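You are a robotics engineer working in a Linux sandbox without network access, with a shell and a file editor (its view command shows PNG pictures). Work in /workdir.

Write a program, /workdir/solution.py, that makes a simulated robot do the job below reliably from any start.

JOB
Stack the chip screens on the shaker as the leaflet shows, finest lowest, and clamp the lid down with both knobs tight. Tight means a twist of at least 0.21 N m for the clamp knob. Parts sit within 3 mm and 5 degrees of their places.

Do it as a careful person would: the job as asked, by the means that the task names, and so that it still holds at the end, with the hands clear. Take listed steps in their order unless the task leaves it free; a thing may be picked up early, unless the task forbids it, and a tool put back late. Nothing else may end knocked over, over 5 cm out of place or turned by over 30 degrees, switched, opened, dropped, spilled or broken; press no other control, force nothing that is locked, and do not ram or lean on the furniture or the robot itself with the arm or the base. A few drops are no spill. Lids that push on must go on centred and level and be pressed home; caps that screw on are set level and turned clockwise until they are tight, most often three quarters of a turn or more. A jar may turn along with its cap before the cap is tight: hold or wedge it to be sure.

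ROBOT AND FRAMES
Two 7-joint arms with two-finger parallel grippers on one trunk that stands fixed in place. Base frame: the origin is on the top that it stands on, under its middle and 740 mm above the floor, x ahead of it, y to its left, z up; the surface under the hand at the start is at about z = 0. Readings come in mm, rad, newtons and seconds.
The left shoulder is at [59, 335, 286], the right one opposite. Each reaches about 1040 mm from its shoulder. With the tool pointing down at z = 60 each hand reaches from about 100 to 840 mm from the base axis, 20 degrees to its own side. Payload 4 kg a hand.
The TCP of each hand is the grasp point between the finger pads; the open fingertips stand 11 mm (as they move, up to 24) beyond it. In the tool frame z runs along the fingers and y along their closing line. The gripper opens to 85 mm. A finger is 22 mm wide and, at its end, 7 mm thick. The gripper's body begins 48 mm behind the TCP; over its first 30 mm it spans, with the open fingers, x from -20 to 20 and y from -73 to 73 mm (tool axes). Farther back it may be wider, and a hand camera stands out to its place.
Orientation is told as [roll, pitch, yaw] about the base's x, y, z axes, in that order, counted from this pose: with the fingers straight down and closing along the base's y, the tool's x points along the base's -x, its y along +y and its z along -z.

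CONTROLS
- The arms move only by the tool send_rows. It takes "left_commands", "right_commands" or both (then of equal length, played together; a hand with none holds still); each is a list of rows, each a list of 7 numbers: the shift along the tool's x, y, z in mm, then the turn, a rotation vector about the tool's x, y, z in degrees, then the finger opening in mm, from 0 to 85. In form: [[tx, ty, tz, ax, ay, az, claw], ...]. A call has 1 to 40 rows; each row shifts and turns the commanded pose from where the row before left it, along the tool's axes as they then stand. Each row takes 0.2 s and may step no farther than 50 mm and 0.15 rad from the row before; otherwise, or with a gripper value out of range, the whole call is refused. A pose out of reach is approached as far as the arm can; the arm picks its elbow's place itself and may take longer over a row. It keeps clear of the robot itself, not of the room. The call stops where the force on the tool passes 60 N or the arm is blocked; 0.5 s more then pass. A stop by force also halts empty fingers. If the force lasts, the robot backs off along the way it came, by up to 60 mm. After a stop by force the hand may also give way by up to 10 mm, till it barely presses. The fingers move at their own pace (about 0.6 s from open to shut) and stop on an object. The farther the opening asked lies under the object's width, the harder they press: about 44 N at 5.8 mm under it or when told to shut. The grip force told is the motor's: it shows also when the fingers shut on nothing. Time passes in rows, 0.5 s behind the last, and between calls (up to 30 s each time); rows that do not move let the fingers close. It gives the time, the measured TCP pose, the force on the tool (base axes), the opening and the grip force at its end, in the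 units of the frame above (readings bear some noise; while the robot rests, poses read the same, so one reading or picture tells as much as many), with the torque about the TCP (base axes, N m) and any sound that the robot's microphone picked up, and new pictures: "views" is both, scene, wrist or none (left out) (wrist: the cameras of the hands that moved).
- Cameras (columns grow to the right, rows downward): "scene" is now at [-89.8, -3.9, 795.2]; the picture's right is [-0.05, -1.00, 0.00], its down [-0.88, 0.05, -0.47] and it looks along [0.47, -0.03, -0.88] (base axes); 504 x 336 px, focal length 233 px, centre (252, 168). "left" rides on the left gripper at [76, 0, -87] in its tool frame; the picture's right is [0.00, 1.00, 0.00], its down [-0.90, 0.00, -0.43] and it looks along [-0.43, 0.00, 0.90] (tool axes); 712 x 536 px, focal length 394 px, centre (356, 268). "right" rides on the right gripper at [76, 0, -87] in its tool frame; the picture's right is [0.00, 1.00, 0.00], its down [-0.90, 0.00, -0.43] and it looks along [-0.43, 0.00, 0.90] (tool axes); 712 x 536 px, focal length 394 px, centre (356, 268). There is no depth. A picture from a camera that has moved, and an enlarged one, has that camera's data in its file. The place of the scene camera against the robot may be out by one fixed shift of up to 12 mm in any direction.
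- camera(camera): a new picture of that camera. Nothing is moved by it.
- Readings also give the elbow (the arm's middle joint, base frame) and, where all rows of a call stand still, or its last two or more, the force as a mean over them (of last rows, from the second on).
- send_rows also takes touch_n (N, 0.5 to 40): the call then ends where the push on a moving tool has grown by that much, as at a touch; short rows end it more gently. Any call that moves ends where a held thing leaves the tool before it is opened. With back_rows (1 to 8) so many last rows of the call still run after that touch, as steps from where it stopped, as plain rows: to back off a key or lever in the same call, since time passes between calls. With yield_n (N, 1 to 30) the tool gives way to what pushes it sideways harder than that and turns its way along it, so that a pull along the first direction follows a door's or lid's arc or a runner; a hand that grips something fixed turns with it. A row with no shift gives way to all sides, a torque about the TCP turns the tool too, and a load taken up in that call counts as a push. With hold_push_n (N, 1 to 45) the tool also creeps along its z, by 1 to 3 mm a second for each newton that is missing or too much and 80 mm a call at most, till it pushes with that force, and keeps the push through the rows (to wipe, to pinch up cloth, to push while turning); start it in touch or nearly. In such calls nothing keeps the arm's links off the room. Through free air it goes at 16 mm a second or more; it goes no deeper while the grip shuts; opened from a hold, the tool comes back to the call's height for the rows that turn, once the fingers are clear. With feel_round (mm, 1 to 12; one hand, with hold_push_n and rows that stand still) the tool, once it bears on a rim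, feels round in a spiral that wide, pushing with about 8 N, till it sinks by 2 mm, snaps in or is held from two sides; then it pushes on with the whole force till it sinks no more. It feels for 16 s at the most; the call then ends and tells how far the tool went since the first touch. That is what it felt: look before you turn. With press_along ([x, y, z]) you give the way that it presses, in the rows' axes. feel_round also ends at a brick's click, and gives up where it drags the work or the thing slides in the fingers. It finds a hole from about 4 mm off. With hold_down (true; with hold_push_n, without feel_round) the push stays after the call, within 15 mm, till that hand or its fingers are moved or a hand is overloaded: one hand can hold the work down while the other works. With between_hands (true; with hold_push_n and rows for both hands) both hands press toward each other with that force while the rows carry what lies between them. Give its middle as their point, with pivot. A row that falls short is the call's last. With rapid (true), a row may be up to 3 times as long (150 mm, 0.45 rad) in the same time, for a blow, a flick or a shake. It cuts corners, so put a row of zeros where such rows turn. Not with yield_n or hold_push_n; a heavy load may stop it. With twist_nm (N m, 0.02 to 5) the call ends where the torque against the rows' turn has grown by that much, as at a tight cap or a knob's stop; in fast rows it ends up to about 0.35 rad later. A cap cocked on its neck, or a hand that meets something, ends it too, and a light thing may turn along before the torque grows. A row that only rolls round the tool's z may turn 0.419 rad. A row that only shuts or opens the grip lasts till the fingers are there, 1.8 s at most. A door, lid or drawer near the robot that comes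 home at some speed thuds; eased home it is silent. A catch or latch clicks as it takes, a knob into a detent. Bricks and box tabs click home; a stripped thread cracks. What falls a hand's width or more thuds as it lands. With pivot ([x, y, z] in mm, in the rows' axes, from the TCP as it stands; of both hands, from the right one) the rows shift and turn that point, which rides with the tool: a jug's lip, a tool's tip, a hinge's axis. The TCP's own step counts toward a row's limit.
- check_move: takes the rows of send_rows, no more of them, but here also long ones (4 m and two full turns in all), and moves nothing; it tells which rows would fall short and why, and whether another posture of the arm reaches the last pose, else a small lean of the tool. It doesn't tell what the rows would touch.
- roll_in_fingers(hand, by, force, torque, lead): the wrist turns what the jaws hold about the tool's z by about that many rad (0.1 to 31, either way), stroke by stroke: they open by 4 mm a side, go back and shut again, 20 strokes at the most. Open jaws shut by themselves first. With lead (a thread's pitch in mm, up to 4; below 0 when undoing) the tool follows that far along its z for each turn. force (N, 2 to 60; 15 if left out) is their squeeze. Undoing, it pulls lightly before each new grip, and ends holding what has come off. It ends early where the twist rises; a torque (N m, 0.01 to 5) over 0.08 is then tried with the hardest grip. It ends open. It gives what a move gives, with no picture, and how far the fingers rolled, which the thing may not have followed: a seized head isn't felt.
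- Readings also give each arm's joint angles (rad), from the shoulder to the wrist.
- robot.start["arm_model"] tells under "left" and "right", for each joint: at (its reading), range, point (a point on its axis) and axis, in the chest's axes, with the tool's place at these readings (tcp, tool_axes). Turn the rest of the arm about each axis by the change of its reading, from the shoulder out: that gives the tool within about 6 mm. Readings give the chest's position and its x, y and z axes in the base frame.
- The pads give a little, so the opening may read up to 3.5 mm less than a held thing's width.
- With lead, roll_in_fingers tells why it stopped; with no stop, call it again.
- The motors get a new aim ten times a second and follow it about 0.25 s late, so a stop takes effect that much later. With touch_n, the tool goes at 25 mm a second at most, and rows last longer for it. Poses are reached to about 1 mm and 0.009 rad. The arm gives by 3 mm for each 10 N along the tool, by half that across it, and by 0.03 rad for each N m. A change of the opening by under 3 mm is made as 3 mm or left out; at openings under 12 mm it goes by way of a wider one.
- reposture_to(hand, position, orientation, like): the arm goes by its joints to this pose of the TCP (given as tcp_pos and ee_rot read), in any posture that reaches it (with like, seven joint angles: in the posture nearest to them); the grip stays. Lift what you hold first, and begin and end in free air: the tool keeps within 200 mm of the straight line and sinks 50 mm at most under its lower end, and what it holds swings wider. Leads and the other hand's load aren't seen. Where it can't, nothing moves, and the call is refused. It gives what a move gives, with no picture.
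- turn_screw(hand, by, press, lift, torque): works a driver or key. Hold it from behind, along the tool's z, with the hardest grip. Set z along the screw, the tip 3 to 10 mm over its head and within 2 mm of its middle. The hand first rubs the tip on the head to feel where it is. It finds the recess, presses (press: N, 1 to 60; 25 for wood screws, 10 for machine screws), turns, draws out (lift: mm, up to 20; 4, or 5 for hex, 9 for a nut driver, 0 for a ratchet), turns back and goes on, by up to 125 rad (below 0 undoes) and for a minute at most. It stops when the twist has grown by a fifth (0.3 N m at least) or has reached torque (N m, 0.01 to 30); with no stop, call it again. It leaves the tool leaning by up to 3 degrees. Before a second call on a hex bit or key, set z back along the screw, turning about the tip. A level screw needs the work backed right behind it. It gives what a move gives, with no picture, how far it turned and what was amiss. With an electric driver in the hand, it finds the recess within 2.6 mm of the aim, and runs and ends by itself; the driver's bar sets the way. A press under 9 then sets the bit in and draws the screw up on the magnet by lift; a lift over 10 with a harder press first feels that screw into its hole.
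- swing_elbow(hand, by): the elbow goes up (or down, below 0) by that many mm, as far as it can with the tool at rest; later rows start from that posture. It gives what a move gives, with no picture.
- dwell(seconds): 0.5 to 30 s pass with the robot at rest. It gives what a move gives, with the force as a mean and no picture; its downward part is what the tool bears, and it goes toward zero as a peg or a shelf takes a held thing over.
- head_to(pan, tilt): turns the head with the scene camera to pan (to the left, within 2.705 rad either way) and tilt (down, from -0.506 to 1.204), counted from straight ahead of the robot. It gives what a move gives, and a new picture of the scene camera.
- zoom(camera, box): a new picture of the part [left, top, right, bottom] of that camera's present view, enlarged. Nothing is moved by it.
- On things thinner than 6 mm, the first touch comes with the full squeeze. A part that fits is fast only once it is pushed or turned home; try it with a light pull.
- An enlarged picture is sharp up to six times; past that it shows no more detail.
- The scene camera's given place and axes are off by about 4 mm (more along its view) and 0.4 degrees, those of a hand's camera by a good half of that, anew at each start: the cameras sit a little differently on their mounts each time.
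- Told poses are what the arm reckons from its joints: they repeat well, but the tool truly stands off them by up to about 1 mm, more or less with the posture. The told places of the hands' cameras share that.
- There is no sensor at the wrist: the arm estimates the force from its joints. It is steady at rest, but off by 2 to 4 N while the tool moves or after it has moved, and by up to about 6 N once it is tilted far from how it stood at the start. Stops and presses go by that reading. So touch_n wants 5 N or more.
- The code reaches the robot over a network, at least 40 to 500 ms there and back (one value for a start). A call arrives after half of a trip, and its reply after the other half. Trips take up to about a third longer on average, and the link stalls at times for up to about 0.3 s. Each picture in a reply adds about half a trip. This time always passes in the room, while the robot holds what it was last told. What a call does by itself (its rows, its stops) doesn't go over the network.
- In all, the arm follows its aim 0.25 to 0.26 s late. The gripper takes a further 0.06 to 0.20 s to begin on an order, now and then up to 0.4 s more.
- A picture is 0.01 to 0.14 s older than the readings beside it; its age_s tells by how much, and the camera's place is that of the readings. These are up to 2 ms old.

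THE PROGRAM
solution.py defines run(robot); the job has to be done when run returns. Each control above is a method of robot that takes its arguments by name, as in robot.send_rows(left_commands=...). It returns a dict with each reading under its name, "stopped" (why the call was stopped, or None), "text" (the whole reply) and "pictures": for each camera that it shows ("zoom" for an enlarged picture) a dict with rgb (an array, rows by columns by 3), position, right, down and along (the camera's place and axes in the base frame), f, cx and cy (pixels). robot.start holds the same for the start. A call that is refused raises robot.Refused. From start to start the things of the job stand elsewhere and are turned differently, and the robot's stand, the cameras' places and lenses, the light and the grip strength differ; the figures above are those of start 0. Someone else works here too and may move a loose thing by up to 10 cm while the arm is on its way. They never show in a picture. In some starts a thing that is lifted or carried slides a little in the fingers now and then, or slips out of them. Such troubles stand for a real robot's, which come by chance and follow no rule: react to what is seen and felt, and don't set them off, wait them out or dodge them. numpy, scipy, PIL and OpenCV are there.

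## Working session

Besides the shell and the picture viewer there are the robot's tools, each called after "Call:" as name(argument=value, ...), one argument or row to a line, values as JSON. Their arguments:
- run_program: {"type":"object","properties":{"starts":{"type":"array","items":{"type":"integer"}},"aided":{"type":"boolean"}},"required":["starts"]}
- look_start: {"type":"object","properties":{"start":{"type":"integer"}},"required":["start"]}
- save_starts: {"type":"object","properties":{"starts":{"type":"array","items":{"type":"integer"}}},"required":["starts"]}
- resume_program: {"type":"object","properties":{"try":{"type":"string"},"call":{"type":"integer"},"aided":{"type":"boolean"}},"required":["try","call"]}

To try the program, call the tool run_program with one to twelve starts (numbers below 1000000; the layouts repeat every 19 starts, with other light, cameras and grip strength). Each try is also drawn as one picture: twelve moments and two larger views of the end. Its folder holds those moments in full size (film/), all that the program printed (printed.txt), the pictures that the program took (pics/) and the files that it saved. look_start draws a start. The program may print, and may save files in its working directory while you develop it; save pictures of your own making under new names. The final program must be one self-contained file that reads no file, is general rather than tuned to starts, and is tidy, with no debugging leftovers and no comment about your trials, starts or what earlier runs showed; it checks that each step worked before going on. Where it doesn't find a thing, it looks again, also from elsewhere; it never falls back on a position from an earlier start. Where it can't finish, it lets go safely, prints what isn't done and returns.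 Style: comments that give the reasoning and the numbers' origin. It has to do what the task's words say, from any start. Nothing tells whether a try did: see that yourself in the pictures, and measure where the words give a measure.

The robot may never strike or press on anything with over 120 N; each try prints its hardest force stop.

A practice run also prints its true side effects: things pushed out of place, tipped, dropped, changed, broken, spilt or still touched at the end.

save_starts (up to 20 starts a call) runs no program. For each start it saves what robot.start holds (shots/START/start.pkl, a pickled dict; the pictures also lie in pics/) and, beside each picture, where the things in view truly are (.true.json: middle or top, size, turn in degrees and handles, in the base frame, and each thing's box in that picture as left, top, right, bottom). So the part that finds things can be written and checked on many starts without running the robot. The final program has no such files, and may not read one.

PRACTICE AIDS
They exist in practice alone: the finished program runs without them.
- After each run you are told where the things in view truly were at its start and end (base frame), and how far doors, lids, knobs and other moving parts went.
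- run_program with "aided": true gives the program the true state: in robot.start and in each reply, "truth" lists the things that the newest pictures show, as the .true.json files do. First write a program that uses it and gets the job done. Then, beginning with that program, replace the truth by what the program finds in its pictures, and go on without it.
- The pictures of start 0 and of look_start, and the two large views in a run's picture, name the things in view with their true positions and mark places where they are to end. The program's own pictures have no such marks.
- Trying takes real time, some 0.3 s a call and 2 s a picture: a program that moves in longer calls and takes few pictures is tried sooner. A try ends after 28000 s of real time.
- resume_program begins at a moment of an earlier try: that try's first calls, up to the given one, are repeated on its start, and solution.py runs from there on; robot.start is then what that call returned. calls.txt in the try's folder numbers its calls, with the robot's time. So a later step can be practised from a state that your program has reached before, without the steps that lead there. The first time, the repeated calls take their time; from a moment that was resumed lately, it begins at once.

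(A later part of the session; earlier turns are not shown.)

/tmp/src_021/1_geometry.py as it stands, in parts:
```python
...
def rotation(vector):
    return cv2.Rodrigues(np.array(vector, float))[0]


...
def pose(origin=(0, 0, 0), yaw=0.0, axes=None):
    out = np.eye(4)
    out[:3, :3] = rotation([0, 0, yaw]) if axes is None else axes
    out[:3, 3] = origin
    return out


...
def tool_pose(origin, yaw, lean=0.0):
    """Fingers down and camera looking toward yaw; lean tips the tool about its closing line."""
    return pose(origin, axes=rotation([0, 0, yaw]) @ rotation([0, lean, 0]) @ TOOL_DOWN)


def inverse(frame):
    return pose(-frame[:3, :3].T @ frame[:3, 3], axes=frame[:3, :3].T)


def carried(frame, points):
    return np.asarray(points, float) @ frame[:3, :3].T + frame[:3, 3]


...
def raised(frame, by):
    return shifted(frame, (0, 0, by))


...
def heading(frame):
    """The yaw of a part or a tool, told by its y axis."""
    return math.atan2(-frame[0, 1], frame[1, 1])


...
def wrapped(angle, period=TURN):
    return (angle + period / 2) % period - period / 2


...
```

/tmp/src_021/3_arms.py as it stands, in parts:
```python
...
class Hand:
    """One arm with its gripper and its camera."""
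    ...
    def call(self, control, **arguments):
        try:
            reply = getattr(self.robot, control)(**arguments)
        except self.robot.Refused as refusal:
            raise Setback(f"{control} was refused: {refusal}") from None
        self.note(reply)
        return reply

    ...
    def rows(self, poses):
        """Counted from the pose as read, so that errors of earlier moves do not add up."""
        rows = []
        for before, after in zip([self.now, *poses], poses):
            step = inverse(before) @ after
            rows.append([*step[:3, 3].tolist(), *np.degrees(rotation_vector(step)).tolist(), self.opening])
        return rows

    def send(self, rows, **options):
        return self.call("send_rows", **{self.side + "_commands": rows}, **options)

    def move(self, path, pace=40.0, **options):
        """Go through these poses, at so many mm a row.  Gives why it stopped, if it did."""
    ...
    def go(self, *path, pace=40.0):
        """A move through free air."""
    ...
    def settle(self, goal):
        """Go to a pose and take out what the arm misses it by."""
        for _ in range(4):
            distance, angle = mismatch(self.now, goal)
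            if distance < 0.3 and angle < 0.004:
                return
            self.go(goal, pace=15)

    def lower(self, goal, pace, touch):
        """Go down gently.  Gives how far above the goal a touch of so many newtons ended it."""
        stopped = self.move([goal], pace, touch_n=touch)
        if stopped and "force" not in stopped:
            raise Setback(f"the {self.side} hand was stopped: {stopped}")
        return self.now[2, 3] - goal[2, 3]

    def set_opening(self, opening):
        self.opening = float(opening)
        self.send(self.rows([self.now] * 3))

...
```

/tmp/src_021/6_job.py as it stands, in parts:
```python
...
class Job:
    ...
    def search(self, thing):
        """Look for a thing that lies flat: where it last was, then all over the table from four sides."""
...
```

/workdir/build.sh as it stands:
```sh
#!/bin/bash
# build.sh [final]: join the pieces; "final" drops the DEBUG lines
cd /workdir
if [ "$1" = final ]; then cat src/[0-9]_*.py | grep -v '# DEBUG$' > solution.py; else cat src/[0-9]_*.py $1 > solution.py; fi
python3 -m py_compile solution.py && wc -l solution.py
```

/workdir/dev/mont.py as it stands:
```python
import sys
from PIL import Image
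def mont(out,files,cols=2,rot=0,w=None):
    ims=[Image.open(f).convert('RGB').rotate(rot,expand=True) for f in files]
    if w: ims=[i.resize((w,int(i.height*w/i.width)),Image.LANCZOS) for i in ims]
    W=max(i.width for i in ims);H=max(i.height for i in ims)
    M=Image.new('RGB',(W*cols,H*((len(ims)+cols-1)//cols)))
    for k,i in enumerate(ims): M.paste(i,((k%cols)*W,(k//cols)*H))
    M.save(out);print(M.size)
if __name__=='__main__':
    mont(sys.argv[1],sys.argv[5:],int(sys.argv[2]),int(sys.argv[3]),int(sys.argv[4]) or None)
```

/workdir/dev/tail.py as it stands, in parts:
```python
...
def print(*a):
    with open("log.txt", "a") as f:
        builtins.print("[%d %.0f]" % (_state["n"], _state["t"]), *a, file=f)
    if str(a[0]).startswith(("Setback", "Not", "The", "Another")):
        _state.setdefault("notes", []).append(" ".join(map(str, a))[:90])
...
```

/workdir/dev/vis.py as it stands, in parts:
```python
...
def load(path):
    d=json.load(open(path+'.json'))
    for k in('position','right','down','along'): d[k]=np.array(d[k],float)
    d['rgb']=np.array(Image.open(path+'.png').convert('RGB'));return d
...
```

```bash
cd /workdir && python3 - <<'EOF'
import re,glob,numpy as np
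np.set_printoptions(precision=1,suppress=True,linewidth=170)
from collections import defaultdict
D=defaultdict(list)
for f in sorted(glob.glob('runs/021_*/log.txt')):
    L=[l for l in open(f) if ' grip ' in l or 'set down' in l]
    i=0;bad=False
    while i<len(L):
        if 'set down' in L[i]:
            i+=1;continue
        a,b=L[i],L[i+1];i+=2
        m=re.search(r'grip (.*) ([lr]) ([\d.]+) \[',a);name=m.group(1).split()[-1]+' '+m.group(2)
        v=[np.array(x.split(),float) for l in(a,b) for x in re.findall(r'\[([^\]]*)\]',l)[1:]]
        n=int(a[1:].split()[0])
        if ('108' in f and 136<n<205) or ('109' in f and 58<n<133): continue
        if m.group(2)=='r' and abs(v[2][2])>1.5:
            nxt=next((l for l in L[i:] if 'set down' in l),'')
            print(f[14:17],n,name,m.group(3),v[0],v[1],a[-18:-1],'|',v[2],v[3],b[-18:-1],re.search(r'\] (-?[\d.]+) \[',nxt[12:]).group(1) if nxt else '')
        else: D[name].append(np.concatenate(v))
for k,v in sorted(D.items()): print(k,len(v),np.mean(v,0),np.std(v,0))
EOF
```

```text
100 41 pan r 4.0 [ 0.5  0.1 -1.3] [-1.1 -0.3  0.4] s0.87 v0.42 e0.09 | [  1.4  -2.9 -13.1] [-1.1  0.3 -0.8] s0.87 v0.35 e0.34 0.5
101 53 screen r 4.2 [-1.1  1.8  0.7] [-0.5  0.2 -0.7] s0.77 v0.43 e0.11 | [-1.4  1.   2. ] [ 0.4 -0.3 -1.1] s0.77 v0.44 e0.10 2.5
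101 60 screen r 4.2 [ 0.  -0.3  0.5] [-0.4  0.2  0.3] s0.95 v0.44 e0.10 | [-0.2 -1.3  1.8] [ 0.6 -0.2 -1.1] s0.97 v0.45 e0.04 2.5
101 240 bar r 25.8 [0.4 1.4 0.6] [ 0.  -2.   0.3] s0.82 v0.50 e0.22 | [0.7 1.8 3.3] [ 0.  -0.3  0. ] s0.87 v0.55 e0.24 0.3
101 350 knob r 32.7 [-0.1  0.8  0.1] [-0.   0.   0.2] s0.88 v0.61 e0.20 | [-1.8  0.7  1.8] [-0.2 -0.1  0.4] s0.87 v0.63 e0.06 6.7
101 419 knob r 33.1 [ 0.3 -0.7  0. ] [ 0.   0.  -0.2] s1.00 v0.62 e0.23 | [-1.7 -0.6  2.2] [ 0.2  0.1 -0.7] s1.00 v0.61 e0.06 7.0
104 66 pan r 3.8 [ 0.5  0.  -0.1] [-0.1  0.1  0.1] s0.85 v0.41 e0.05 | [  1.3  -3.  -11.9] [-1.1  0.2 -0.7] s0.88 v0.35 e0.31 0.5
105 39 pan r 4.0 [-0.1  0.  -0. ] [-0.  -0.1  0.3] s0.86 v0.41 e0.09 | [  0.6  -2.7 -10.8] [-1.1  0.1 -0.2] s0.89 v0.35 e0.29 0.6
105 277 bar r 26.0 [0.2 0.4 0.9] [-0.1 -2.2 -0.2] s0.83 v0.50 e0.19 | [0.4 0.3 2. ] [ 0.  -1.8 -0.2] s0.84 v0.51 e0.17 3.7
105 284 bar r 26.0 [-0.9  0.   0.2] [-0.  -0.1  0.1] s0.68 v0.47 e0.24 | [-0.7 -0.1  2.5] [-0.1  2.2  0.2] s0.72 v0.52 e0.24 3.7
105 407 knob r 32.8 [0.4 0.4 0. ] [-0.   0.   0.3] s1.00 v0.61 e0.21 | [-1.5  0.3  2.1] [-0.1  0.2  0.1] s1.00 v0.62 e0.06 7.2
105 486 knob r 33.2 [-0.3 -0.1  0.2] [ 0.   0.1 -0.2] s0.60 v0.62 e0.13 | [-9.2 -0.3 -5.2] [ -0.1 -46.5  -0.9] s0.59 v0.62 e0.14 6.6
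106 98 screen r 3.9 [-0.3 -1.9  0.6] [0.4 0.  0.3] s0.77 v0.43 e0.06 | [-0.6 -1.2  1.6] [-0.3 -0.4  1.4] s0.80 v0.44 e0.12 0.1
106 132 screen r 3.9 [ 1.2 -1.9  1. ] [ 0.8 -0.  -0.4] s0.99 v0.43 e0.13 | [ 0.9 -1.2  2. ] [ 0.1 -0.5  0.8] s1.00 v0.44 e0.13 0.3
106 192 lid r 25.5 [-0.8 -1.1  1.5] [-0.1 -0.  -0.2] s0.90 v0.61 e0.05 | [-0.7 -1.   1.6] [-0.1  0.   0.3] s0.91 v0.61 e0.04 -1.2
106 247 bar r 26.0 [-0.  -1.3  0.9] [ 0.1 -2.5  0.3] s0.75 v0.53 e0.24 | [ 0.5 -0.9  4.8] [ 0.  -0.1  0. ] s0.87 v0.56 e0.24 1.7
106 303 washer r 23.7 [ 0.6 -0.7  0.1] [ 0.   0.1 -0. ] s1.00 v0.57 e0.07 | [-0.9 -0.7  2.1] [ 0.1 -2.1 -0.1] s1.00 v0.58 e0.03 23.3
106 317 washer r 23.7 [ 0.1 -0.1  0.1] [-0.   0.1 -0. ] s1.00 v0.58 e0.08 | [-1.8 -0.   2.4] [-0. -2. -0.] s1.00 v0.58 e0.03 0.1
106 338 knob r 32.9 [ 0.5 -0.3  0. ] [-0.   0.   0.1] s1.00 v0.62 e0.35 | [-2.9 -0.2  3.7] [ 0.  -0.6  0. ] s1.00 v0.62 e0.06 18.7
106 345 knob r 32.9 [-0.  0.  0.] [-0.  0.  0.] s0.98 v0.61 e0.31 | [-3.1  0.1  3.2] [ 0.1 -0.6  0.1] s0.98 v0.62 e0.06 18.7
106 352 knob r 32.9 [-0.2  0.1  0. ] [-0.  0. -0.] s0.98 v0.61 e0.28 | [-3.   0.2  2.9] [ 0.  -0.1 -0. ] s0.98 v0.62 e0.08 7.5
106 386 knob r 33.1 [ 0.1 -0.7  0. ] [ 0.1 -0.  -1. ] s1.00 v0.63 e0.31 | [-2.8 -0.6  3.2] [ 0.2 -0.2 -1.4] s1.00 v0.64 e0.05 7.1
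106 393 knob r 33.1 [-0.5  0.1  0. ] [ 0.  -0.  -0.4] s1.00 v0.62 e0.30 | [-3.4  0.2  3.2] [ 0.2 -0.2 -0.6] s1.00 v0.64 e0.06 7.1
108 135 screen r 3.2 [ 0.7 -1.9  1.9] [1.5 0.8 0. ] s1.00 v0.46 e0.13 | [ 0.4 -0.6  3.6] [0.4 0.4 1.2] s1.00 v0.46 e0.07 3.7
108 250 screen r 3.2 [0.6 1.3 1.1] [-0.8  0.5  0.3] s1.00 v0.42 e0.10 | [0.5 0.7 2. ] [ 0.   0.3 -4.3] s1.00 v0.43 e0.10 1.7
108 329 bar r 25.9 [-0.3  0.2  0.6] [0.  0.1 0.3] s0.67 v0.76 e0.23 | [-8.   0.2  6.1] [0.2 0.7 0.1] s0.60 v0.78 e0.25 -0.5
108 336 bar r 25.9 [-0.8 -0.5  0.1] [ 0.  -0.1 -0. ] s0.58 v0.75 e0.22 | [-7.7 -0.4  4.3] [-0.2  0.9  0.1] s0.57 v0.77 e0.28 -0.5
108 354 bar r 25.9 [0.2 1.3 0.7] [-0.  -1.5 -0. ] s0.85 v0.51 e0.19 | [0.5 1.  3. ] [0.1 0.2 0.1] s0.85 v0.51 e0.17 -0.3
108 485 knob r 33.1 [-0.3 -1.1  0.1] [ 0.   0.1 -0. ] s0.62 v0.61 e0.21 | [-10.   -0.8  -4.5] [ -0.1 -48.8  -0.3] s0.62 v0.62 e0.13 7.3
108 550 knob r 32.8 [-0.1 -0.1  0. ] [-0.   0.   0.3] s1.00 v0.61 e0.22 | [-1.9 -0.2  2.1] [-0.1  0.3  0.3] s1.00 v0.62 e0.07 7.6
108 557 knob r 32.8 [0.1 0.  0. ] [ 0.   0.1 -0.2] s0.56 v0.61 e0.18 | [-1.2  0.   1.6] [-0.   0.6  0.1] s0.60 v0.63 e0.10 7.6
109 57 pan r 3.1 [ 1.2 -0.9  2. ] [ 1.7  0.7 -0.6] s0.84 v0.38 e0.15 | [0.9 0.6 3.9] [-0.   0.2  0. ] s0.86 v0.38 e0.11 7.3
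109 170 pan r 3.6 [ 0.6  0.1 -0.1] [-0.1  0.2 -0.3] s0.92 v0.35 e0.08 | [ 1.2 -2.7 -7.7] [-0.5  0.4 -1.5] s0.92 v0.33 e0.23 0.4
109 387 bar r 26.0 [-1.2  0.7  1.1] [ 0.  -1.8 -0.2] s0.94 v0.51 e0.21 | [-1.   0.8  2.7] [-0.1 -0.8 -0.1] s0.95 v0.55 e0.19 12.0
109 524 knob r 32.8 [ 0.5 -0.2  0. ] [0. 0. 0.] s1.00 v0.62 e0.26 | [-1.9 -0.2  2.5] [-0.  -0.4 -0.2] s1.00 v0.62 e0.06 7.4
109 531 knob r 32.8 [-1.   0.4  0.1] [-0.   0.   0.5] s0.94 v0.60 e0.18 | [-3.   0.4  2. ] [-0.  -1.5 -0. ] s0.94 v0.62 e0.08 7.4
109 563 knob r 32.8 [-0.4 -0.   0.2] [0.  0.1 0.2] s1.00 v0.61 e0.16 | [-1.8 -0.1  1.7] [-0.1 -0.3  0.5] s1.00 v0.61 e0.06 7.5
109 570 knob r 32.8 [-0.6  0.6  0. ] [-0.   0.1 -0. ] s0.53 v0.61 e0.20 | [ 10.5   0.5 -11. ] [-0.1  2.9  0.1] s0.55 v0.60 e0.23 7.5
110 46 pan r 3.1 [-0.6 -0.4  0.1] [ 0.1 -0.4  0. ] s0.90 v0.38 e0.07 | [-0.5 -1.2 -4.6] [-1.7 -0.9 -1.1] s0.95 v0.34 e0.16 0.7
110 267 bar r 25.9 [-1.5  0.   1. ] [ 0.1 -2.4  0.4] s0.93 v0.51 e0.20 | [-1.3  0.4  3.3] [-0.2 -0.8  0.2] s0.93 v0.53 e0.17 1.1
110 274 bar r 25.9 [1.6 0.1 0.5] [ 0.1 -0.2 -0.1] s0.72 v0.50 e0.27 | [1.9 0.1 2.9] [-0.2  2.  -0.1] s0.71 v0.55 e0.21 1.1
110 382 knob r 33.1 [ 1.2 -0.   0.1] [ 0.  -0.  -0.4] s1.00 v0.63 e0.36 | [-1.9  0.1  3.4] [ 0.2  0.2 -0.5] s1.00 v0.62 e0.06 8.7
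110 389 knob r 33.1 [-0.1  0.5  0. ] [ 0.   0.  -0.4] s0.94 v0.62 e0.33 | [-3.4  0.6  3.4] [ 0.1 -0.5 -0.6] s0.96 v0.63 e0.06 8.7
110 456 knob r 33.1 [-0.3  1.3  0.1] [0.  0.  0.6] s1.00 v0.63 e0.23 | [-2.4  1.3  2.2] [-0.2  0.1  0.5] s1.00 v0.65 e0.06 7.1
110 463 knob r 33.1 [-0.4 -0.   0.1] [0.  0.  0.1] s1.00 v0.62 e0.20 | [-2.4 -0.1  2.1] [-0.1 -0.5 -0.1] s1.00 v0.63 e0.06 7.1
111 26 pan r 3.8 [-0.2 -0.4 -0.3] [-0.2 -0.1  0. ] s0.77 v0.40 e0.08 | [-0.1 -1.1 -1.6] [ 0.1 -0.2  0.6] s0.78 v0.40 e0.04 0.9
111 33 pan r 3.8 [ 0.2 -0.3 -1.9] [-1.6 -0.2  0. ] s0.90 v0.38 e0.13 | [ 0.4 -0.8 -3. ] [-1.2  0.1  0.5] s0.90 v0.39 e0.09 0.9
111 96 screen r 3.8 [-0.8 -0.1 -0.8] [-0.6 -0.3  0.3] s0.64 v0.40 e0.06 | [-0.5 -0.8 -1.8] [ 0.1  0.1 -0.1] s0.64 v0.40 e0.05 0.2
111 126 screen r 3.8 [-1.1 -0.1 -0.8] [-0.7 -0.2  0.5] s0.65 v0.40 e0.08 | [-0.7 -0.8 -1.9] [-0.   0.2 -1.2] s0.65 v0.40 e0.07 0.1
111 281 bar r 25.9 [-0.7 -0.3 -0.8] [-0.   1.1  0.3] s0.84 v0.53 e0.22 | [-1.  -0.4 -2.6] [ 0.  -0.3  0.4] s0.83 v0.53 e0.19 0.6
111 302 washer r 24.0 [-1.2 -1.2 -0.1] [ 0.  -0.   0.1] s1.00 v0.57 e0.13 | [ 0.6 -1.3 -2.2] [-0.   0.5 -0.3] s1.00 v0.57 e0.04 -0.2
111 309 washer r 24.0 [ 0.4  0.  -0. ] [ 0. -0.  0.] s1.00 v0.57 e0.11 | [ 1.7  0.  -1.6] [ 0.  -0.1 -0.6] s1.00 v0.55 e0.03 -0.2
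111 468 knob r 33.3 [-0.4  0.1  0. ] [-0.1  0.   0.1] s0.61 v0.61 e0.05 | [-7.9 -0.  -6.4] [ -0.2 -45.    0.3] s0.62 v0.61 e0.16 6.8
bar l 8 [-0.2  1.2  2.2 -0.1 -0.4  0.1 -0.2  1.2  2.1 -0.1 -0.4  0.1] [0.5 1.3 1.3 0.1 0.3 0.1 0.4 1.3 1.4 0.2 0.7 0.1]
bar r 10 [ 0.1  0.  -0.   0.   0.4  0.   0.3  0.   0.5 -0.   0.9  0. ] [0.6 0.3 0.2 0.  0.6 0.2 0.7 0.2 0.5 0.1 0.6 0.1]
knob l 10 [-1.8  1.   1.3  0.   0.  -0.6 -1.8  0.9  1.4  0.1  0.4 -0.8] [0.8 1.5 1.7 0.1 0.  1.1 0.9 1.5 1.8 0.4 0.6 1.5]
knob r 12 [-0.7  0.3  0.1  0.   0.1 -0.3 -1.2  0.2  0.7 -0.1  0.5 -0.9] [0.3 0.4 0.1 0.1 0.1 1.3 0.6 0.4 0.5 0.2 1.3 2.9]
lid r 13 [ 0.1 -0.   0.1 -0.  -0.   0.   0.1 -0.   0.1 -0.   0.  -0.1] [0.3 0.5 0.5 0.2 0.1 0.5 0.3 0.5 0.6 0.2 0.1 1.7]
pan l 4 [ 1.6  0.1 -1.6 -0.1 -0.  -0.6  3.4 -0.2 -2.4 -0.1 -0.  -0.8] [2.5 0.5 1.  0.2 0.1 1.1 1.3 0.3 1.1 0.3 0.1 0.5]
pan r 11 [ 0.1 -0.5  0.3  0.2  0.1 -0.1  0.  -0.4  0.5  0.1  0.  -0.1] [0.8 0.6 0.1 0.1 0.2 0.3 0.7 0.5 0.4 0.2 0.3 1. ]
screen r 57 [-0.2 -0.   0.1  0.1 -0.  -0.  -0.2 -0.   0.1  0.  -0.1  0. ] [1.1 0.6 0.3 0.3 0.2 0.5 1.1 0.6 0.7 0.3 0.3 1.7]
washer l 6 [ 0.3  1.4 -0.6  0.  -0.   0.1  0.2  1.4 -0.5 -0.  -0.5  0.3] [0.5 0.5 0.9 0.  0.  0.1 0.6 0.5 1.1 0.1 0.3 0.1]
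washer r 37 [ 0.1 -0.   0.   0.  -0.   0.   0.  -0.   0.1  0.  -0.8  0. ] [0.4 0.6 0.1 0.  0.1 0.1 0.6 0.6 0.7 0.1 0.8 0.2]
```

```bash
cd /workdir && python3 dev/mont.py /tmp/m.png 3 0 520 runs/021_start103/pics/022_right.png runs/021_start103/pics/025_right.png runs/021_start103/pics/039_right.png; grep -n "set down" runs/021_start1{01,05,06,09,10,11}/log.txt | grep -v "\[0 0\] -\?[01]\.[0-9] " | grep -v "catch pan" | cut -c14-120
```

```text
(1560, 391)
t101/log.txt:15:[65 490]    set down blue screen [0 0] 2.5 [ 0.7 -0.3] [ 1.9  0.6 -1.6]
t101/log.txt:18:[72 500]    set down blue screen [0 0] 2.2 [0.8 0.5] [ 1.4 -2.  -0.8]
t101/log.txt:53:[223 894]    set down clamp bar [0 0] 2.9 [-0.1 -0.2] [ 0.1 -0.1 -1.4]
t101/log.txt:86:[362 1159]    set down knob [0 0] 6.7 [-0.  0.] [ 2.  -1.1 -1.9]
t101/log.txt:102:[431 1405]    set down knob [0 0] 7.0 [ 0.4 -0.3] [ 3.  -0.5 -1.7]
t105/log.txt:63:[289 950]    set down clamp bar [0 0] 3.7 [-0.2  0.7] [-0.6 -1.6 -1.5]
t105/log.txt:66:[296 958]    set down clamp bar [0 0] 2.7 [ 0.2 -0.2] [-0.6 -3.4 -1.1]
t105/log.txt:69:[303 970]    set down clamp bar [0.8 0. ] 2.3 [ 0.3 -0.3] [-0.1 -1.7 -0.4]
t105/log.txt:89:[387 1090]    set down washer [0 0] 23.2 [0.3 0.4] [-1.4 -1.2  0.4]
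t105/log.txt:99:[419 1135]    set down knob [0 0] 7.2 [0.7 0.4] [-0.6 -0.8  1.1]
t105/log.txt:115:[491 1390]    set down knob [0 0] 6.6 [ 0.3 -0.3] [ 0.8 -0.3  2.1]
t106/log.txt:70:[315 960]    set down washer [0 0] 23.3 [-0.1  0.7] [-1.1 -0.2 -1.7]
t106/log.txt:80:[350 1010]    set down knob [0 0] 18.7 [-0.2 -0.3] [-0.5 -0.3  0.5]
t106/log.txt:83:[357 1020]    set down knob [0 0] 7.5 [-0.1  1.2] [-1.   4.8  0.9]
t106/log.txt:93:[398 1238]    set down knob [0 0] 7.1 [ 0.8 -0.7] [ 0.1  0.  -0.5]
t109/log.txt:98:[399 1138]    set down clamp bar [0 0] 12.0 [-0.   0.6] [-1.  -1.8 -0.5]
t109/log.txt:101:[406 1148]    set down clamp bar [0 0] 12.4 [-0.1  0.6] [-1.6 -0.5  0.4]
t109/log.txt:104:[413 1157]    set down clamp bar [0.8 0. ] 12.5 [-0.2  0.4] [-1.  -2.6  3.2]
t109/log.txt:107:[420 1169]    set down clamp bar [0.  0.8] -0.4 [0.1 0.3] [ 0.9 -1.2  1.5]
t109/log.txt:134:[536 1376]    set down knob [0 0] 7.4 [-0.4 -0.3] [-0.6 -3.5  1.7]
t109/log.txt:144:[575 1586]    set down knob [0 0] 7.5 [-0.2 -0.1] [-1.  -1.5  2.1]
t110/log.txt:88:[394 1180]    set down knob [0 0] 8.7 [0.6 1.1] [2.2 0.9 2.7]
t110/log.txt:105:[468 1487]    set down knob [0 0] 7.1 [-1.  -0.5] [-3.6 -0.3  4. ]
t111/log.txt:77:[342 1023]    set down washer [0 0] 23.5 [-0.2 -0.4] [ 1.1  0.1 -0.7]
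t111/log.txt:80:[349 1031]    set down washer [0 0] 23.9 [ 0.3 -0.3] [1.8 0.8 1.7]
t111/log.txt:83:[356 1040]    set down washer [0.8 0. ] 23.7 [-0.5 -0.6] [ 1.  -0.1  0.5]
t111/log.txt:86:[363 1051]    set down washer [0.  0.8] 0.8 [-0.1 -0.6] [ 1.5 -0.1  2.1]
t111/log.txt:99:[420 1151]    set down washer [0 0] 24.3 [ 0.3 -0.2] [0.3 1.8 1.9]
t111/log.txt:102:[425 1157]    set down washer [0 0] 23.8 [ 0.  -0.4] [0.3 1.  1.8]
t111/log.txt:105:[432 1166]    set down washer [0.8 0. ] 24.6 [ 0.5 -0.3] [0.8 0.1 1.5]
t111/log.txt:108:[439 1174]    set down washer [0.  0.8] 24.9 [0.5 0.6] [0.  1.1 2.5]
t111/log.txt:111:[446 1186]    set down washer [-0.8  0. ] 0.1 [-0.4 -1. ] [0.3 0.7 2.3]
t111/log.txt:118:[473 1226]    set down knob [0 0] 6.8 [-0.3  1.5] [-1.6  3.2  2.7]
t111/log.txt:134:[543 1469]    set down knob [0 0] 7.1 [-0.8  1.5] [1.  0.8 3.6]
```

View /tmp/m.png

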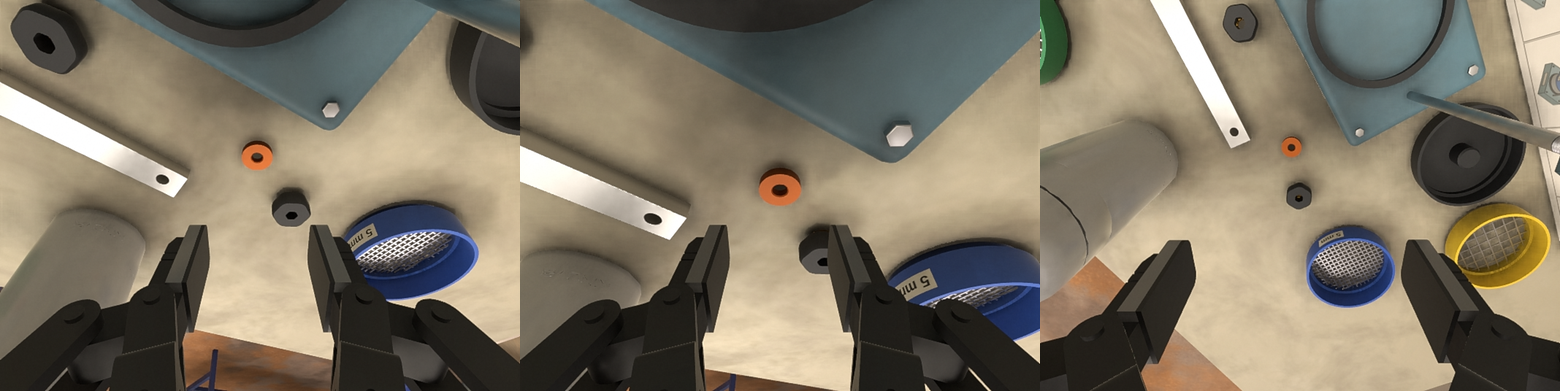

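```bash
cd /workdir && cat dev/setup.py; ls dev; tail -4 runs/021_start108/calls.txt; python3 -c "
import json;d=json.load(open('shots/0/pics/000_right.true.json'));print([t for t in d['things'] if 'knob' in t['name']][:1], [k for k in d])"
```

```text
import sys;sys.path.insert(0,'/workdir/dev')
from fake import *
def setup(seed):
    F=Fake(seed);install(F);S.print=lambda *a:None;job=S.Job(F);W=job.world
    for a,b in zip([W.shaker,W.leaflet]+W.things,[F.W.shaker,F.W.leaflet]+F.W.things): a.pose=b.pose.copy()
    W.far,W.left,W.right=F.W.far,F.W.left-60,W.shaker.pose[1,3]-600;W.table[:]=1;job.planner.choose_rests();return F,job,W
base.py
dims.py
ed.py
exp_twist.py
fake.py
lg.sh
lib.py
many.sh
mont.py
replay.py
setup.py
tail.py
vis.py
847 2388.3 s send_rows
848 2390.3 s send_rows
849 2390.7 s camera
850 2396.3 s send_rows
[{'name': 'clamp knob', 'centre': [215.0, -127.0, 10.0], 'size': [33.0, 33.0, 20.0], 'yaw': 149.0, 'tilt': 0, 'foot_top_z': [0.0, 20.0], 'box': [226, 0, 256, 13]}] ['time_s', 'things']
```

```bash
cd /workdir && cat dev/exp_twist.py; sed -n 818,849p runs/021_start108/calls.txt | tr '\n' ';'
```

```text
import builtins
def print(*a):
    with open("log.txt", "a") as f: builtins.print(*a, file=f)
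def yaw_of(robot, y):
    t = [t for t in robot.camera(camera="right")["truth"] if "knob" in t["name"] and abs(t["centre"][1] - y) < 20]
    return t[0]["yaw"] if t else float("nan")
def stroke(h, robot, p, grip, height=32, steps=12, look=4):
    tool = tool_pose(p + (0, 0, height), math.radians(275))
    h.opening = 53.0
    h.go(raised(h.now, 1), pose(raised(tool, 35)[:3, 3], axes=h.now[:3, :3]), raised(tool, 35), pace=20)
    h.lower(tool, 4, 8); h.settle(tool)
    y0 = yaw_of(robot, p[1]); h.set_opening(grip); T, Y, F = [], [], []
    for k in range(steps):
        r = h.call("send_rows", right_commands=[[0, 0, 0, 0, 0, 120 / steps / 2, grip]] * 2 + [[0] * 6 + [grip]] * 2)
        T.append(r["right_torque"][2]); F.append(h.force)
        if k % look == look - 1: Y.append(round(wrapped(y0 - yaw_of(robot, p[1]) - 60, 360) + 60))
    w, f = h.width, r["right_finger_force"]
    h.set_opening(53); h.go(raised(h.now, 35), pace=20)
    return np.array(T), Y, np.mean(F, 0).round(1), w, f
def run(robot):
    h = Hand(robot, "right"); h.opening = 53.0
    K = {"A": np.array([415.05, -16.9, 228.3]), "B": np.array([415.1, 147.1, 228.3])}
    for name in "AB" * 8:
        T, Y, F, w, f = stroke(h, robot, K[name], 0)
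        K[name][2] -= Y[-1] / 360 * 1.25 if Y[-1] == Y[-1] else 0
        print(name, "T", T.reshape(3, 4).mean(1).round(2), "mean %.3f" % T.mean(), "turned", Y, F, w, f, K[name][2].round(2))
    for name, grip, height in [("A", 53, 32), ("A", 0, 32), ("A", 53, 32), ("A", 0, 26), ("A", 0, 38), ("B", 53, 32), ("B", 0, 32), ("B", 0, 26), ("B", 0, 38)]:
        T, Y, F, w, f = stroke(h, robot, K[name], grip, height, 24, 24)
        print(name, grip, height, "mean %.3f sd %.3f" % (T.mean(), T.std()), "turned", Y, F, w, f)
818 2334.4 s send_rows;819 2335.0 s camera;820 2340.8 s send_rows;821 2341.3 s camera;822 2343.4 s send_rows;823 2344.9 s send_rows;824 2346.4 s send_rows;825 2347.9 s send_rows;826 2350.7 s send_rows;827 2352.1 s send_rows;828 2353.6 s send_rows;829 2354.9 s send_rows;830 2356.4 s send_rows;831 2358.4 s send_rows;832 2360.2 s send_rows;833 2362.1 s send_rows;834 2364.0 s send_rows;835 2365.8 s send_rows;836 2367.6 s send_rows;837 2369.6 s send_rows;838 2371.4 s send_rows;839 2373.2 s send_rows;840 2375.1 s send_rows;841 2376.9 s send_rows;842 2378.7 s send_rows;843 2380.7 s send_rows;844 2382.5 s send_rows;845 2384.3 s send_rows;846 2386.2 s send_rows;847 2388.3 s send_rows;848 2390.3 s send_rows;849 2390.7 s camera;
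```

```bash
cd /workdir && cat > dev/exp_weak.py <<'EOF'


import builtins
np.set_printoptions(precision=2, suppress=True, linewidth=200)
def print(*a):
    with open("log.txt", "a") as f: builtins.print(*a, file=f)
def yaw_of(robot, y):
    t = [t for t in robot.camera(camera="right")["truth"] if "knob" in t["name"] and abs(t["centre"][1] - y) < 20]
    return t[0]["yaw"] if t else float("nan")
def trial(h, robot, p, name, grip=0, height=32, step=10, total=120, per_call=True, side=(0, 0, 0), tiltv=(0, 0, 0), custom=None):
    y0 = yaw_of(robot, p[1])
    yaw = math.radians(275 + wrapped(y0 - 275, 60))
    tool = tool_pose(p + (0, 0, height), yaw)
    h.opening = 53.0
    h.go(raised(h.now, 1), pose(raised(tool, 45)[:3, 3], axes=h.now[:3, :3]), raised(tool, 45), pace=20)
    h.lower(tool, 4, 8); h.settle(tool)
    h.set_opening(grip); T, F, W = [], [], []
    f = h.send([[0] * 6 + [grip]] * 2)["right_finger_force"]
    if custom: T = custom(h)
    else:
        if any(side) or any(tiltv):
            c = tool @ pose((0, 0, height - 13))
            off = pose(side, axes=rotation(np.radians(tiltv)))
            poses = [c @ pose(yaw=math.radians(a)) @ off @ inverse(c) @ tool for a in range(0, total + 1, 4)]
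            r = h.send(h.rows(poses + poses[-1:])); T.append(r["right_torque"][2]); F.append(h.force)
            if r["stopped"]: print("  stop", r["stopped"])
        elif per_call:
            for k in range(round(total / step)):
                r = h.send([[0, 0, 0, 0, 0, step / 2, grip]] * 2 + [[0] * 6 + [grip]] * 2)
                T.append(r["right_torque"][2]); F.append(h.force); W.append(h.width)
        else:
            r = h.send([[0, 0, 0, 0, 0, step, grip]] * round(total / step) + [[0] * 6 + [grip]] * 2)
            T.append(r["right_torque"][2]); F.append(h.force)
    h.set_opening(53); h.go(raised(h.now, 45), pace=20)
    print(round(p[1]), name, "f", f, "turned", round(wrapped(y0 - yaw_of(robot, p[1]) - 60, 360) + 60), "mean %.3f" % np.mean(T), np.mean(F, 0) if F else "")
    if len(T) > 20: print("     T", np.reshape(T, (-1, round(60 / step))).mean(0)); print("     W", np.reshape(W, (-1, round(60 / step))).mean(0))
def roll(h):
    r = h.call("roll_in_fingers", hand="right", by=4, force=60, torque=0.6, lead=1.25); print("   ", r["fingers rolled"], r["stopped"]); return [0]
def impacts(h):
    for k in range(6):
        h.opening = 53.0; h.send([[0] * 6 + [53]] * 3 + [[0, 0, 0, 0, 0, 12 if k == 0 else 1, 53]]); h.set_opening(0)
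    return [0]
def wiggle(h):
    h.send([[0, 0, 0, 0, 0, a, 0] for a in [20, -8] * 10]); return [0]
def run(robot):
    h = Hand(robot, "right"); h.opening = 53.0
    sh = pose((415.89, -185.43, 0), -0.0031)
    A, B = (carried(sh, (0, y, 227.7)) for y in (-82, 82))
    trial(h, robot, A, "dry", grip=53, step=5, total=120)
    for p in (A, B): trial(h, robot, p, "slow5", step=5, total=180)
    for name, kw in [("cont4", dict(step=4, per_call=False)), ("cont12", dict(step=12, per_call=False)), ("cont23", dict(step=23, total=161, per_call=False)),
                     ("cont23", dict(step=23, total=161, per_call=False)), ("low26", dict(height=26, step=8, per_call=False)), ("high38", dict(height=38, step=8, per_call=False)),
                     ("impacts", dict(custom=impacts)), ("wiggle", dict(custom=wiggle)), ("roll", dict(custom=roll)),
                     ("side y2", dict(side=(0, 2, 0))), ("tilt x4", dict(tiltv=(4, 0, 0))), ("tilt y8", dict(tiltv=(0, 8, 0))), ("side x4", dict(side=(4, 0, 0))), ("side y4", dict(side=(0, 4, 0))),
                     ("slow10", dict())]:
        for p in (A, B):
            try: trial(h, robot, p, name, **kw)
            except Setback as e:
                print(name, e); h.set_opening(53); h.move([raised(h.now, 45)], 20)
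EOF
./build.sh dev/exp_weak.py
```

```text
2083 solution.py
```

Call:
resume_program(
  try="021_start108",
  call=849,
  aided=true,
)

```text
start 108: the program ran to its end; ended at 2755 s after 252 calls; force stops 0; side effects: none; picture: runs/022_start108/film.png
truly, at the start (base frame, mm): catch pan middle [244.0, 239.0, 18.0], turned -172.0 degrees; blue screen middle [132.0, -582.0, 18.0], turned -63.0 degrees; green screen middle [320.0, 10.0, 18.0], turned -90.0 degrees; yellow screen middle [350.0, -583.0, 18.0], turned -53.0 degrees; red screen middle [156.0, 43.0, 18.0], turned 174.0 degrees; screen lid middle [419.0, -403.0, 15.0], turned 116.0 degrees; clamp bar middle [205.0, -311.0, 6.0], turned 118.0 degrees; nylon washer middle [223.0, -81.0, 3.0], turned 73.0 degrees; nylon washer middle [430.0, -3.0, 3.0], turned 50.0 degrees; clamp knob middle [262.0, -147.0, 10.0], turned 84.0 degrees; clamp knob middle [162.0, -106.0, 10.0], turned 92.0 degrees; leaflet middle [630.0, -407.0, 133.0], turned -90.0 degrees
truly, at the end (base frame, mm): catch pan middle [416.0, -185.0, 58.0], turned -81.0 degrees; blue screen middle [415.0, -185.0, 86.0], turned -90.0 degrees; green screen middle [414.0, -186.0, 114.0], turned -90.0 degrees; screen lid middle [416.0, -185.0, 195.0], turned 117.0 degrees; clamp bar middle [415.0, -185.0, 216.0], turned 90.0 degrees; nylon washer middle [415.0, -267.0, 225.0], turned 50.0 degrees; clamp knob middle [415.0, -267.0, 238.0], turned -134.0 degrees; leaflet middle [630.0, -407.0, 133.0], turned -90.0 degrees
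```

```bash
cd /workdir; cat runs/022_start108/log.txt; cat runs/022_start108/printed.txt | tail -5
```

```text
-267 dry f 0.1 turned 0 mean -0.003 [-0.03 -0.33  0.84]
     T [ 0.03  0.04 -0.01 -0.01  0.11  0.06 -0.08  0.05 -0.07 -0.01 -0.1  -0.05]
     W [53.3 53.3 53.3 53.3 53.3 53.3 53.3 53.3 53.3 53.3 53.3 53.3]
-267 slow5 f 20.0 turned 5 mean 0.167 [-0.29 -0.23  0.96]
     T [ 0.13 -0.06  0.06  0.36  0.27  0.29  0.16  0.07  0.13  0.3   0.12  0.18]
     W [32.8  32.67 32.13 32.13 32.67 32.8  32.8  32.67 32.13 32.13 32.53 32.8 ]
-103 slow5 f 19.3 turned 5 mean 0.172 [-1.15 -0.39  1.65]
     T [0.1  0.09 0.13 0.32 0.16 0.14 0.2  0.1  0.08 0.26 0.3  0.17]
     W [32.8  32.53 32.13 32.13 32.67 32.8  32.8  32.67 32.13 32.13 32.53 32.8 ]
cont4 the right hand fell 2 mm short
cont4 the right hand fell 165 mm short
cont12 the right hand fell 1 mm short
cont12 the right hand fell 165 mm short
cont23 the right hand fell 2 mm short
cont23 the right hand fell 165 mm short
cont23 the right hand fell 1 mm short
cont23 the right hand fell 165 mm short
low26 the right hand fell 1 mm short
low26 the right hand fell 164 mm short
high38 the right hand fell 1 mm short
high38 the right hand fell 165 mm short
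impacts the right hand fell 2 mm short
impacts the right hand fell 165 mm short
wiggle the right hand fell 1 mm short
wiggle the right hand fell 165 mm short
roll the right hand fell 1 mm short
roll the right hand fell 165 mm short
side y2 the right hand fell 1 mm short
side y2 the right hand fell 164 mm short
tilt x4 the right hand fell 1 mm short
tilt x4 the right hand fell 164 mm short
tilt y8 the right hand fell 0 mm short
tilt y8 the right hand fell 165 mm short
side x4 the right hand fell 1 mm short
side x4 the right hand fell 164 mm short
side y4 the right hand fell 1 mm short
side y4 the right hand fell 164 mm short
slow10 the right hand fell 2 mm short
slow10 the right hand fell 164 mm short
```

```bash
cd /workdir && python3 - <<'EOF'
s=open('dev/exp_weak.py').read()
s=s.replace('''    h.set_opening(53); h.go(raised(h.now, 45), pace=20)
''','''    h.set_opening(53); h.go(raised(h.now, 45), pace=20); unwind(h)
''')
s=s.replace('def trial(','''def unwind(h):
    d = math.degrees(wrapped(math.radians(275) - heading(h.now) + 1.0) - 1.0)
    n = max(1, math.ceil(abs(d) / 20)); h.send([[0, 0, 0, 0, 0, -d / n, 53]] * n + [[0] * 6 + [53]])
def trial(''')
s=s.replace('''    trial(h, robot, A, "dry", grip=53, step=5, total=120)
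    for p in (A, B): trial(h, robot, p, "slow5", step=5, total=180)
''','''    unwind(h); print(h.joints)
''').replace('[("cont4"','[("slow10", dict()), ("cont4"').replace('h.move([raised(h.now, 45)], 20)','h.move([raised(h.now, 45)], 20); unwind(h)')
open('dev/exp_weak.py','w').write(s)
EOF
./build.sh dev/exp_weak.py
```

```text
2085 solution.py
```

Call:
resume_program(
  try="021_start108",
  call=849,
  aided=true,
)

```text
start 108: the program ran to its end; ended at 2571 s after 161 calls; force stops 0; side effects: none; picture: runs/023_start108/film.png
truly, at the start (base frame, mm): catch pan middle [244.0, 239.0, 18.0], turned -172.0 degrees; blue screen middle [132.0, -582.0, 18.0], turned -63.0 degrees; green screen middle [320.0, 10.0, 18.0], turned -90.0 degrees; yellow screen middle [350.0, -583.0, 18.0], turned -53.0 degrees; red screen middle [156.0, 43.0, 18.0], turned 174.0 degrees; screen lid middle [419.0, -403.0, 15.0], turned 116.0 degrees; clamp bar middle [205.0, -311.0, 6.0], turned 118.0 degrees; nylon washer middle [223.0, -81.0, 3.0], turned 73.0 degrees; nylon washer middle [430.0, -3.0, 3.0], turned 50.0 degrees; clamp knob middle [262.0, -147.0, 10.0], turned 84.0 degrees; clamp knob middle [162.0, -106.0, 10.0], turned 92.0 degrees; leaflet middle [630.0, -407.0, 133.0], turned -90.0 degrees
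truly, at the end (base frame, mm): catch pan middle [416.0, -185.0, 58.0], turned -81.0 degrees; blue screen middle [415.0, -185.0, 86.0], turned -90.0 degrees; screen lid middle [416.0, -185.0, 195.0], turned 117.0 degrees; clamp bar middle [415.0, -185.0, 216.0], turned 90.0 degrees; nylon washer middle [415.0, -267.0, 225.0], turned 50.0 degrees; clamp knob middle [415.0, -267.0, 238.0], turned -129.0 degrees; leaflet middle [630.0, -407.0, 133.0], turned -90.0 degrees
```

```bash
cd /workdir; cat runs/023_start108/log.txt; cat runs/023_start108/printed.txt | tail -5
```

```text
[ 1.01  1.03  2.21  1.68 -0.88  2.05 -3.06]
slow10 the right hand fell 2 mm short
slow10 the right hand fell 167 mm short
cont4 the right hand fell 1 mm short
cont4 the right hand fell 165 mm short
cont12 the right hand fell 1 mm short
cont12 the right hand fell 165 mm short
cont23 the right hand fell 1 mm short
cont23 the right hand fell 165 mm short
cont23 the right hand fell 2 mm short
cont23 the right hand fell 165 mm short
low26 the right hand fell 2 mm short
low26 the right hand fell 166 mm short
high38 the right hand fell 5 mm short
high38 the right hand fell 168 mm short
impacts the right hand fell 2 mm short
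impacts the right hand fell 166 mm short
wiggle the right hand fell 1 mm short
wiggle the right hand fell 165 mm short
roll the right hand fell 1 mm short
roll the right hand fell 165 mm short
side y2 the right hand fell 1 mm short
side y2 the right hand fell 165 mm short
tilt x4 the right hand fell 2 mm short
tilt x4 the right hand fell 165 mm short
tilt y8 the right hand fell 2 mm short
tilt y8 the right hand fell 166 mm short
side x4 the right hand fell 2 mm short
side x4 the right hand fell 166 mm short
side y4 the right hand fell 1 mm short
side y4 the right hand fell 165 mm short
slow10 the right hand fell 2 mm short
slow10 the right hand fell 165 mm short
```

```bash
cd /workdir && python3 - <<'EOF'
s=open('dev/exp_weak.py').read()
s=s.replace('math.radians(275 + wrapped(y0 - 275, 60))','math.radians(BASE[0] + wrapped(y0 - BASE[0], 60))')
s=s.replace('''    d = math.degrees(wrapped(math.radians(275) - heading(h.now) + 1.0) - 1.0)''','''    d = (BASE[0] - math.degrees(heading(h.now)) + 60) % 360 - 60''')
s=s.replace('def unwind(','BASE = [0]\ndef unwind(').replace('    unwind(h); print(h.joints)','    print(h.joints); BASE[0] = math.degrees(heading(h.now)) + 140; unwind(h); print(h.joints)')
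s=s.replace('print(name, e);','print(name, e, h.joints);')
open('dev/exp_weak.py','w').write(s)
EOF
./build.sh dev/exp_weak.py
```

```text
2086 solution.py
```

Call:
resume_program(
  try="021_start108",
  call=849,
  aided=true,
)

```text
start 108: the program ran to its end; ended at 3402 s after 508 calls; force stops 0; side effects: none; picture: runs/024_start108/film.png
truly, at the start (base frame, mm): catch pan middle [244.0, 239.0, 18.0], turned -172.0 degrees; blue screen middle [132.0, -582.0, 18.0], turned -63.0 degrees; green screen middle [320.0, 10.0, 18.0], turned -90.0 degrees; yellow screen middle [350.0, -583.0, 18.0], turned -53.0 degrees; red screen middle [156.0, 43.0, 18.0], turned 174.0 degrees; screen lid middle [419.0, -403.0, 15.0], turned 116.0 degrees; clamp bar middle [205.0, -311.0, 6.0], turned 118.0 degrees; nylon washer middle [223.0, -81.0, 3.0], turned 73.0 degrees; nylon washer middle [430.0, -3.0, 3.0], turned 50.0 degrees; clamp knob middle [262.0, -147.0, 10.0], turned 84.0 degrees; clamp knob middle [162.0, -106.0, 10.0], turned 92.0 degrees; leaflet middle [630.0, -407.0, 133.0], turned -90.0 degrees
truly, at the end (base frame, mm): catch pan middle [416.0, -185.0, 58.0], turned -81.0 degrees; blue screen middle [415.0, -185.0, 86.0], turned -90.0 degrees; green screen middle [414.0, -186.0, 114.0], turned -90.0 degrees; yellow screen middle [415.0, -185.0, 142.0], turned -92.0 degrees; red screen middle [415.0, -185.0, 170.0], turned -89.0 degrees; screen lid middle [416.0, -185.0, 195.0], turned 117.0 degrees; clamp bar middle [415.0, -185.0, 216.0], turned 90.0 degrees; nylon washer middle [415.0, -267.0, 225.0], turned 50.0 degrees; clamp knob middle [415.0, -267.0, 238.0], turned -140.0 degrees; clamp knob middle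 [415.0, -103.0, 238.0], turned 25.0 degrees; leaflet middle [630.0, -407.0, 133.0], turned -90.0 degrees
```

```bash
cd /workdir; cat runs/024_start108/log.txt; cat runs/024_start108/printed.txt | tail -5
```

```text
[ 1.02  0.17  1.02  1.67 -0.15  1.38 -0.62]
[-0.29  0.16 -0.54  1.63  0.09  1.37  1.54]
-267 slow10 f 20.1 turned 2 mean 0.170 [-1.37  0.16  1.05]
-103 slow10 f 19.7 turned 2 mean 0.139 [-1.25  0.24  0.85]
-267 cont4 f 19.8 turned 1 mean -0.180 [-0.3 -1.1  2.1]
-103 cont4 f 19.4 turned 1 mean 0.140 [-0.6  0.1  0.5]
-267 cont12 f 20.2 turned 0 mean 0.080 [0.4 2.7 0.1]
-103 cont12 f 19.6 turned 1 mean 0.030 [-0.6 -2.   2.6]
-267 cont23 f 19.5 turned 2 mean 0.010 [-0.7 -1.9  1.3]
-103 cont23 f 19.9 turned 1 mean -0.250 [-0.5 -1.4 -0.2]
-267 cont23 f 19.6 turned 1 mean -0.140 [-0.6 -1.4  0. ]
-103 cont23 f 19.4 turned 2 mean 0.040 [-4.4 -3.3  2.2]
-267 low26 f 19.9 turned 0 mean -0.130 [-0.7 -0.1 -1.7]
-103 low26 f 19.5 turned 1 mean 0.390 [-1.4  0.8  0.4]
-267 high38 f 19.6 turned 0 mean 0.120 [-1.1 -0.9  1.1]
-103 high38 f 19.5 turned 0 mean 0.150 [-0.8  1.1  1.4]
-267 impacts f 19.8 turned 0 mean 0.000 
-103 impacts f 19.9 turned 0 mean 0.000 
-267 wiggle f 19.3 turned 0 mean 0.000 
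-103 wiggle f 20.2 turned 0 mean 0.000 
    3.997 None
-267 roll f 20.1 turned 1 mean 0.000 
    3.997 None
-103 roll f 19.7 turned 1 mean 0.000 
-267 side y2 f 19.7 turned 1 mean 0.180 [ 0.9  1.6 -0.1]
-103 side y2 f 19.7 turned 1 mean 0.220 [ 1.3  1.8 -0.3]
-267 tilt x4 f 19.5 turned 0 mean 0.170 [1.1 0.3 0.2]
-103 tilt x4 f 19.8 turned 0 mean 0.260 [-0.8 -3.   1.4]
-267 tilt y8 f 19.6 turned 1 mean 0.200 [0.5 0.8 0. ]
-103 tilt y8 f 19.5 turned 1 mean 0.200 [-0.2 -3.7  0.5]
-267 side x4 f 19.6 turned 1 mean 0.290 [ 2.5 -1.5  0.3]
-103 side x4 f 19.4 turned 1 mean 0.330 [ 5.6 -6.7 -0.8]
-267 side y4 f 20.1 turned 0 mean 0.310 [0.  9.6 0.6]
-103 side y4 f 19.7 turned 1 mean 0.150 [ 2.8  5.9 -1. ]
-267 slow10 f 19.8 turned 1 mean 0.124 [ 0.19 -0.29  0.38]
-103 slow10 f 19.9 turned 1 mean 0.173 [-1.6  -0.28  0.36]
```

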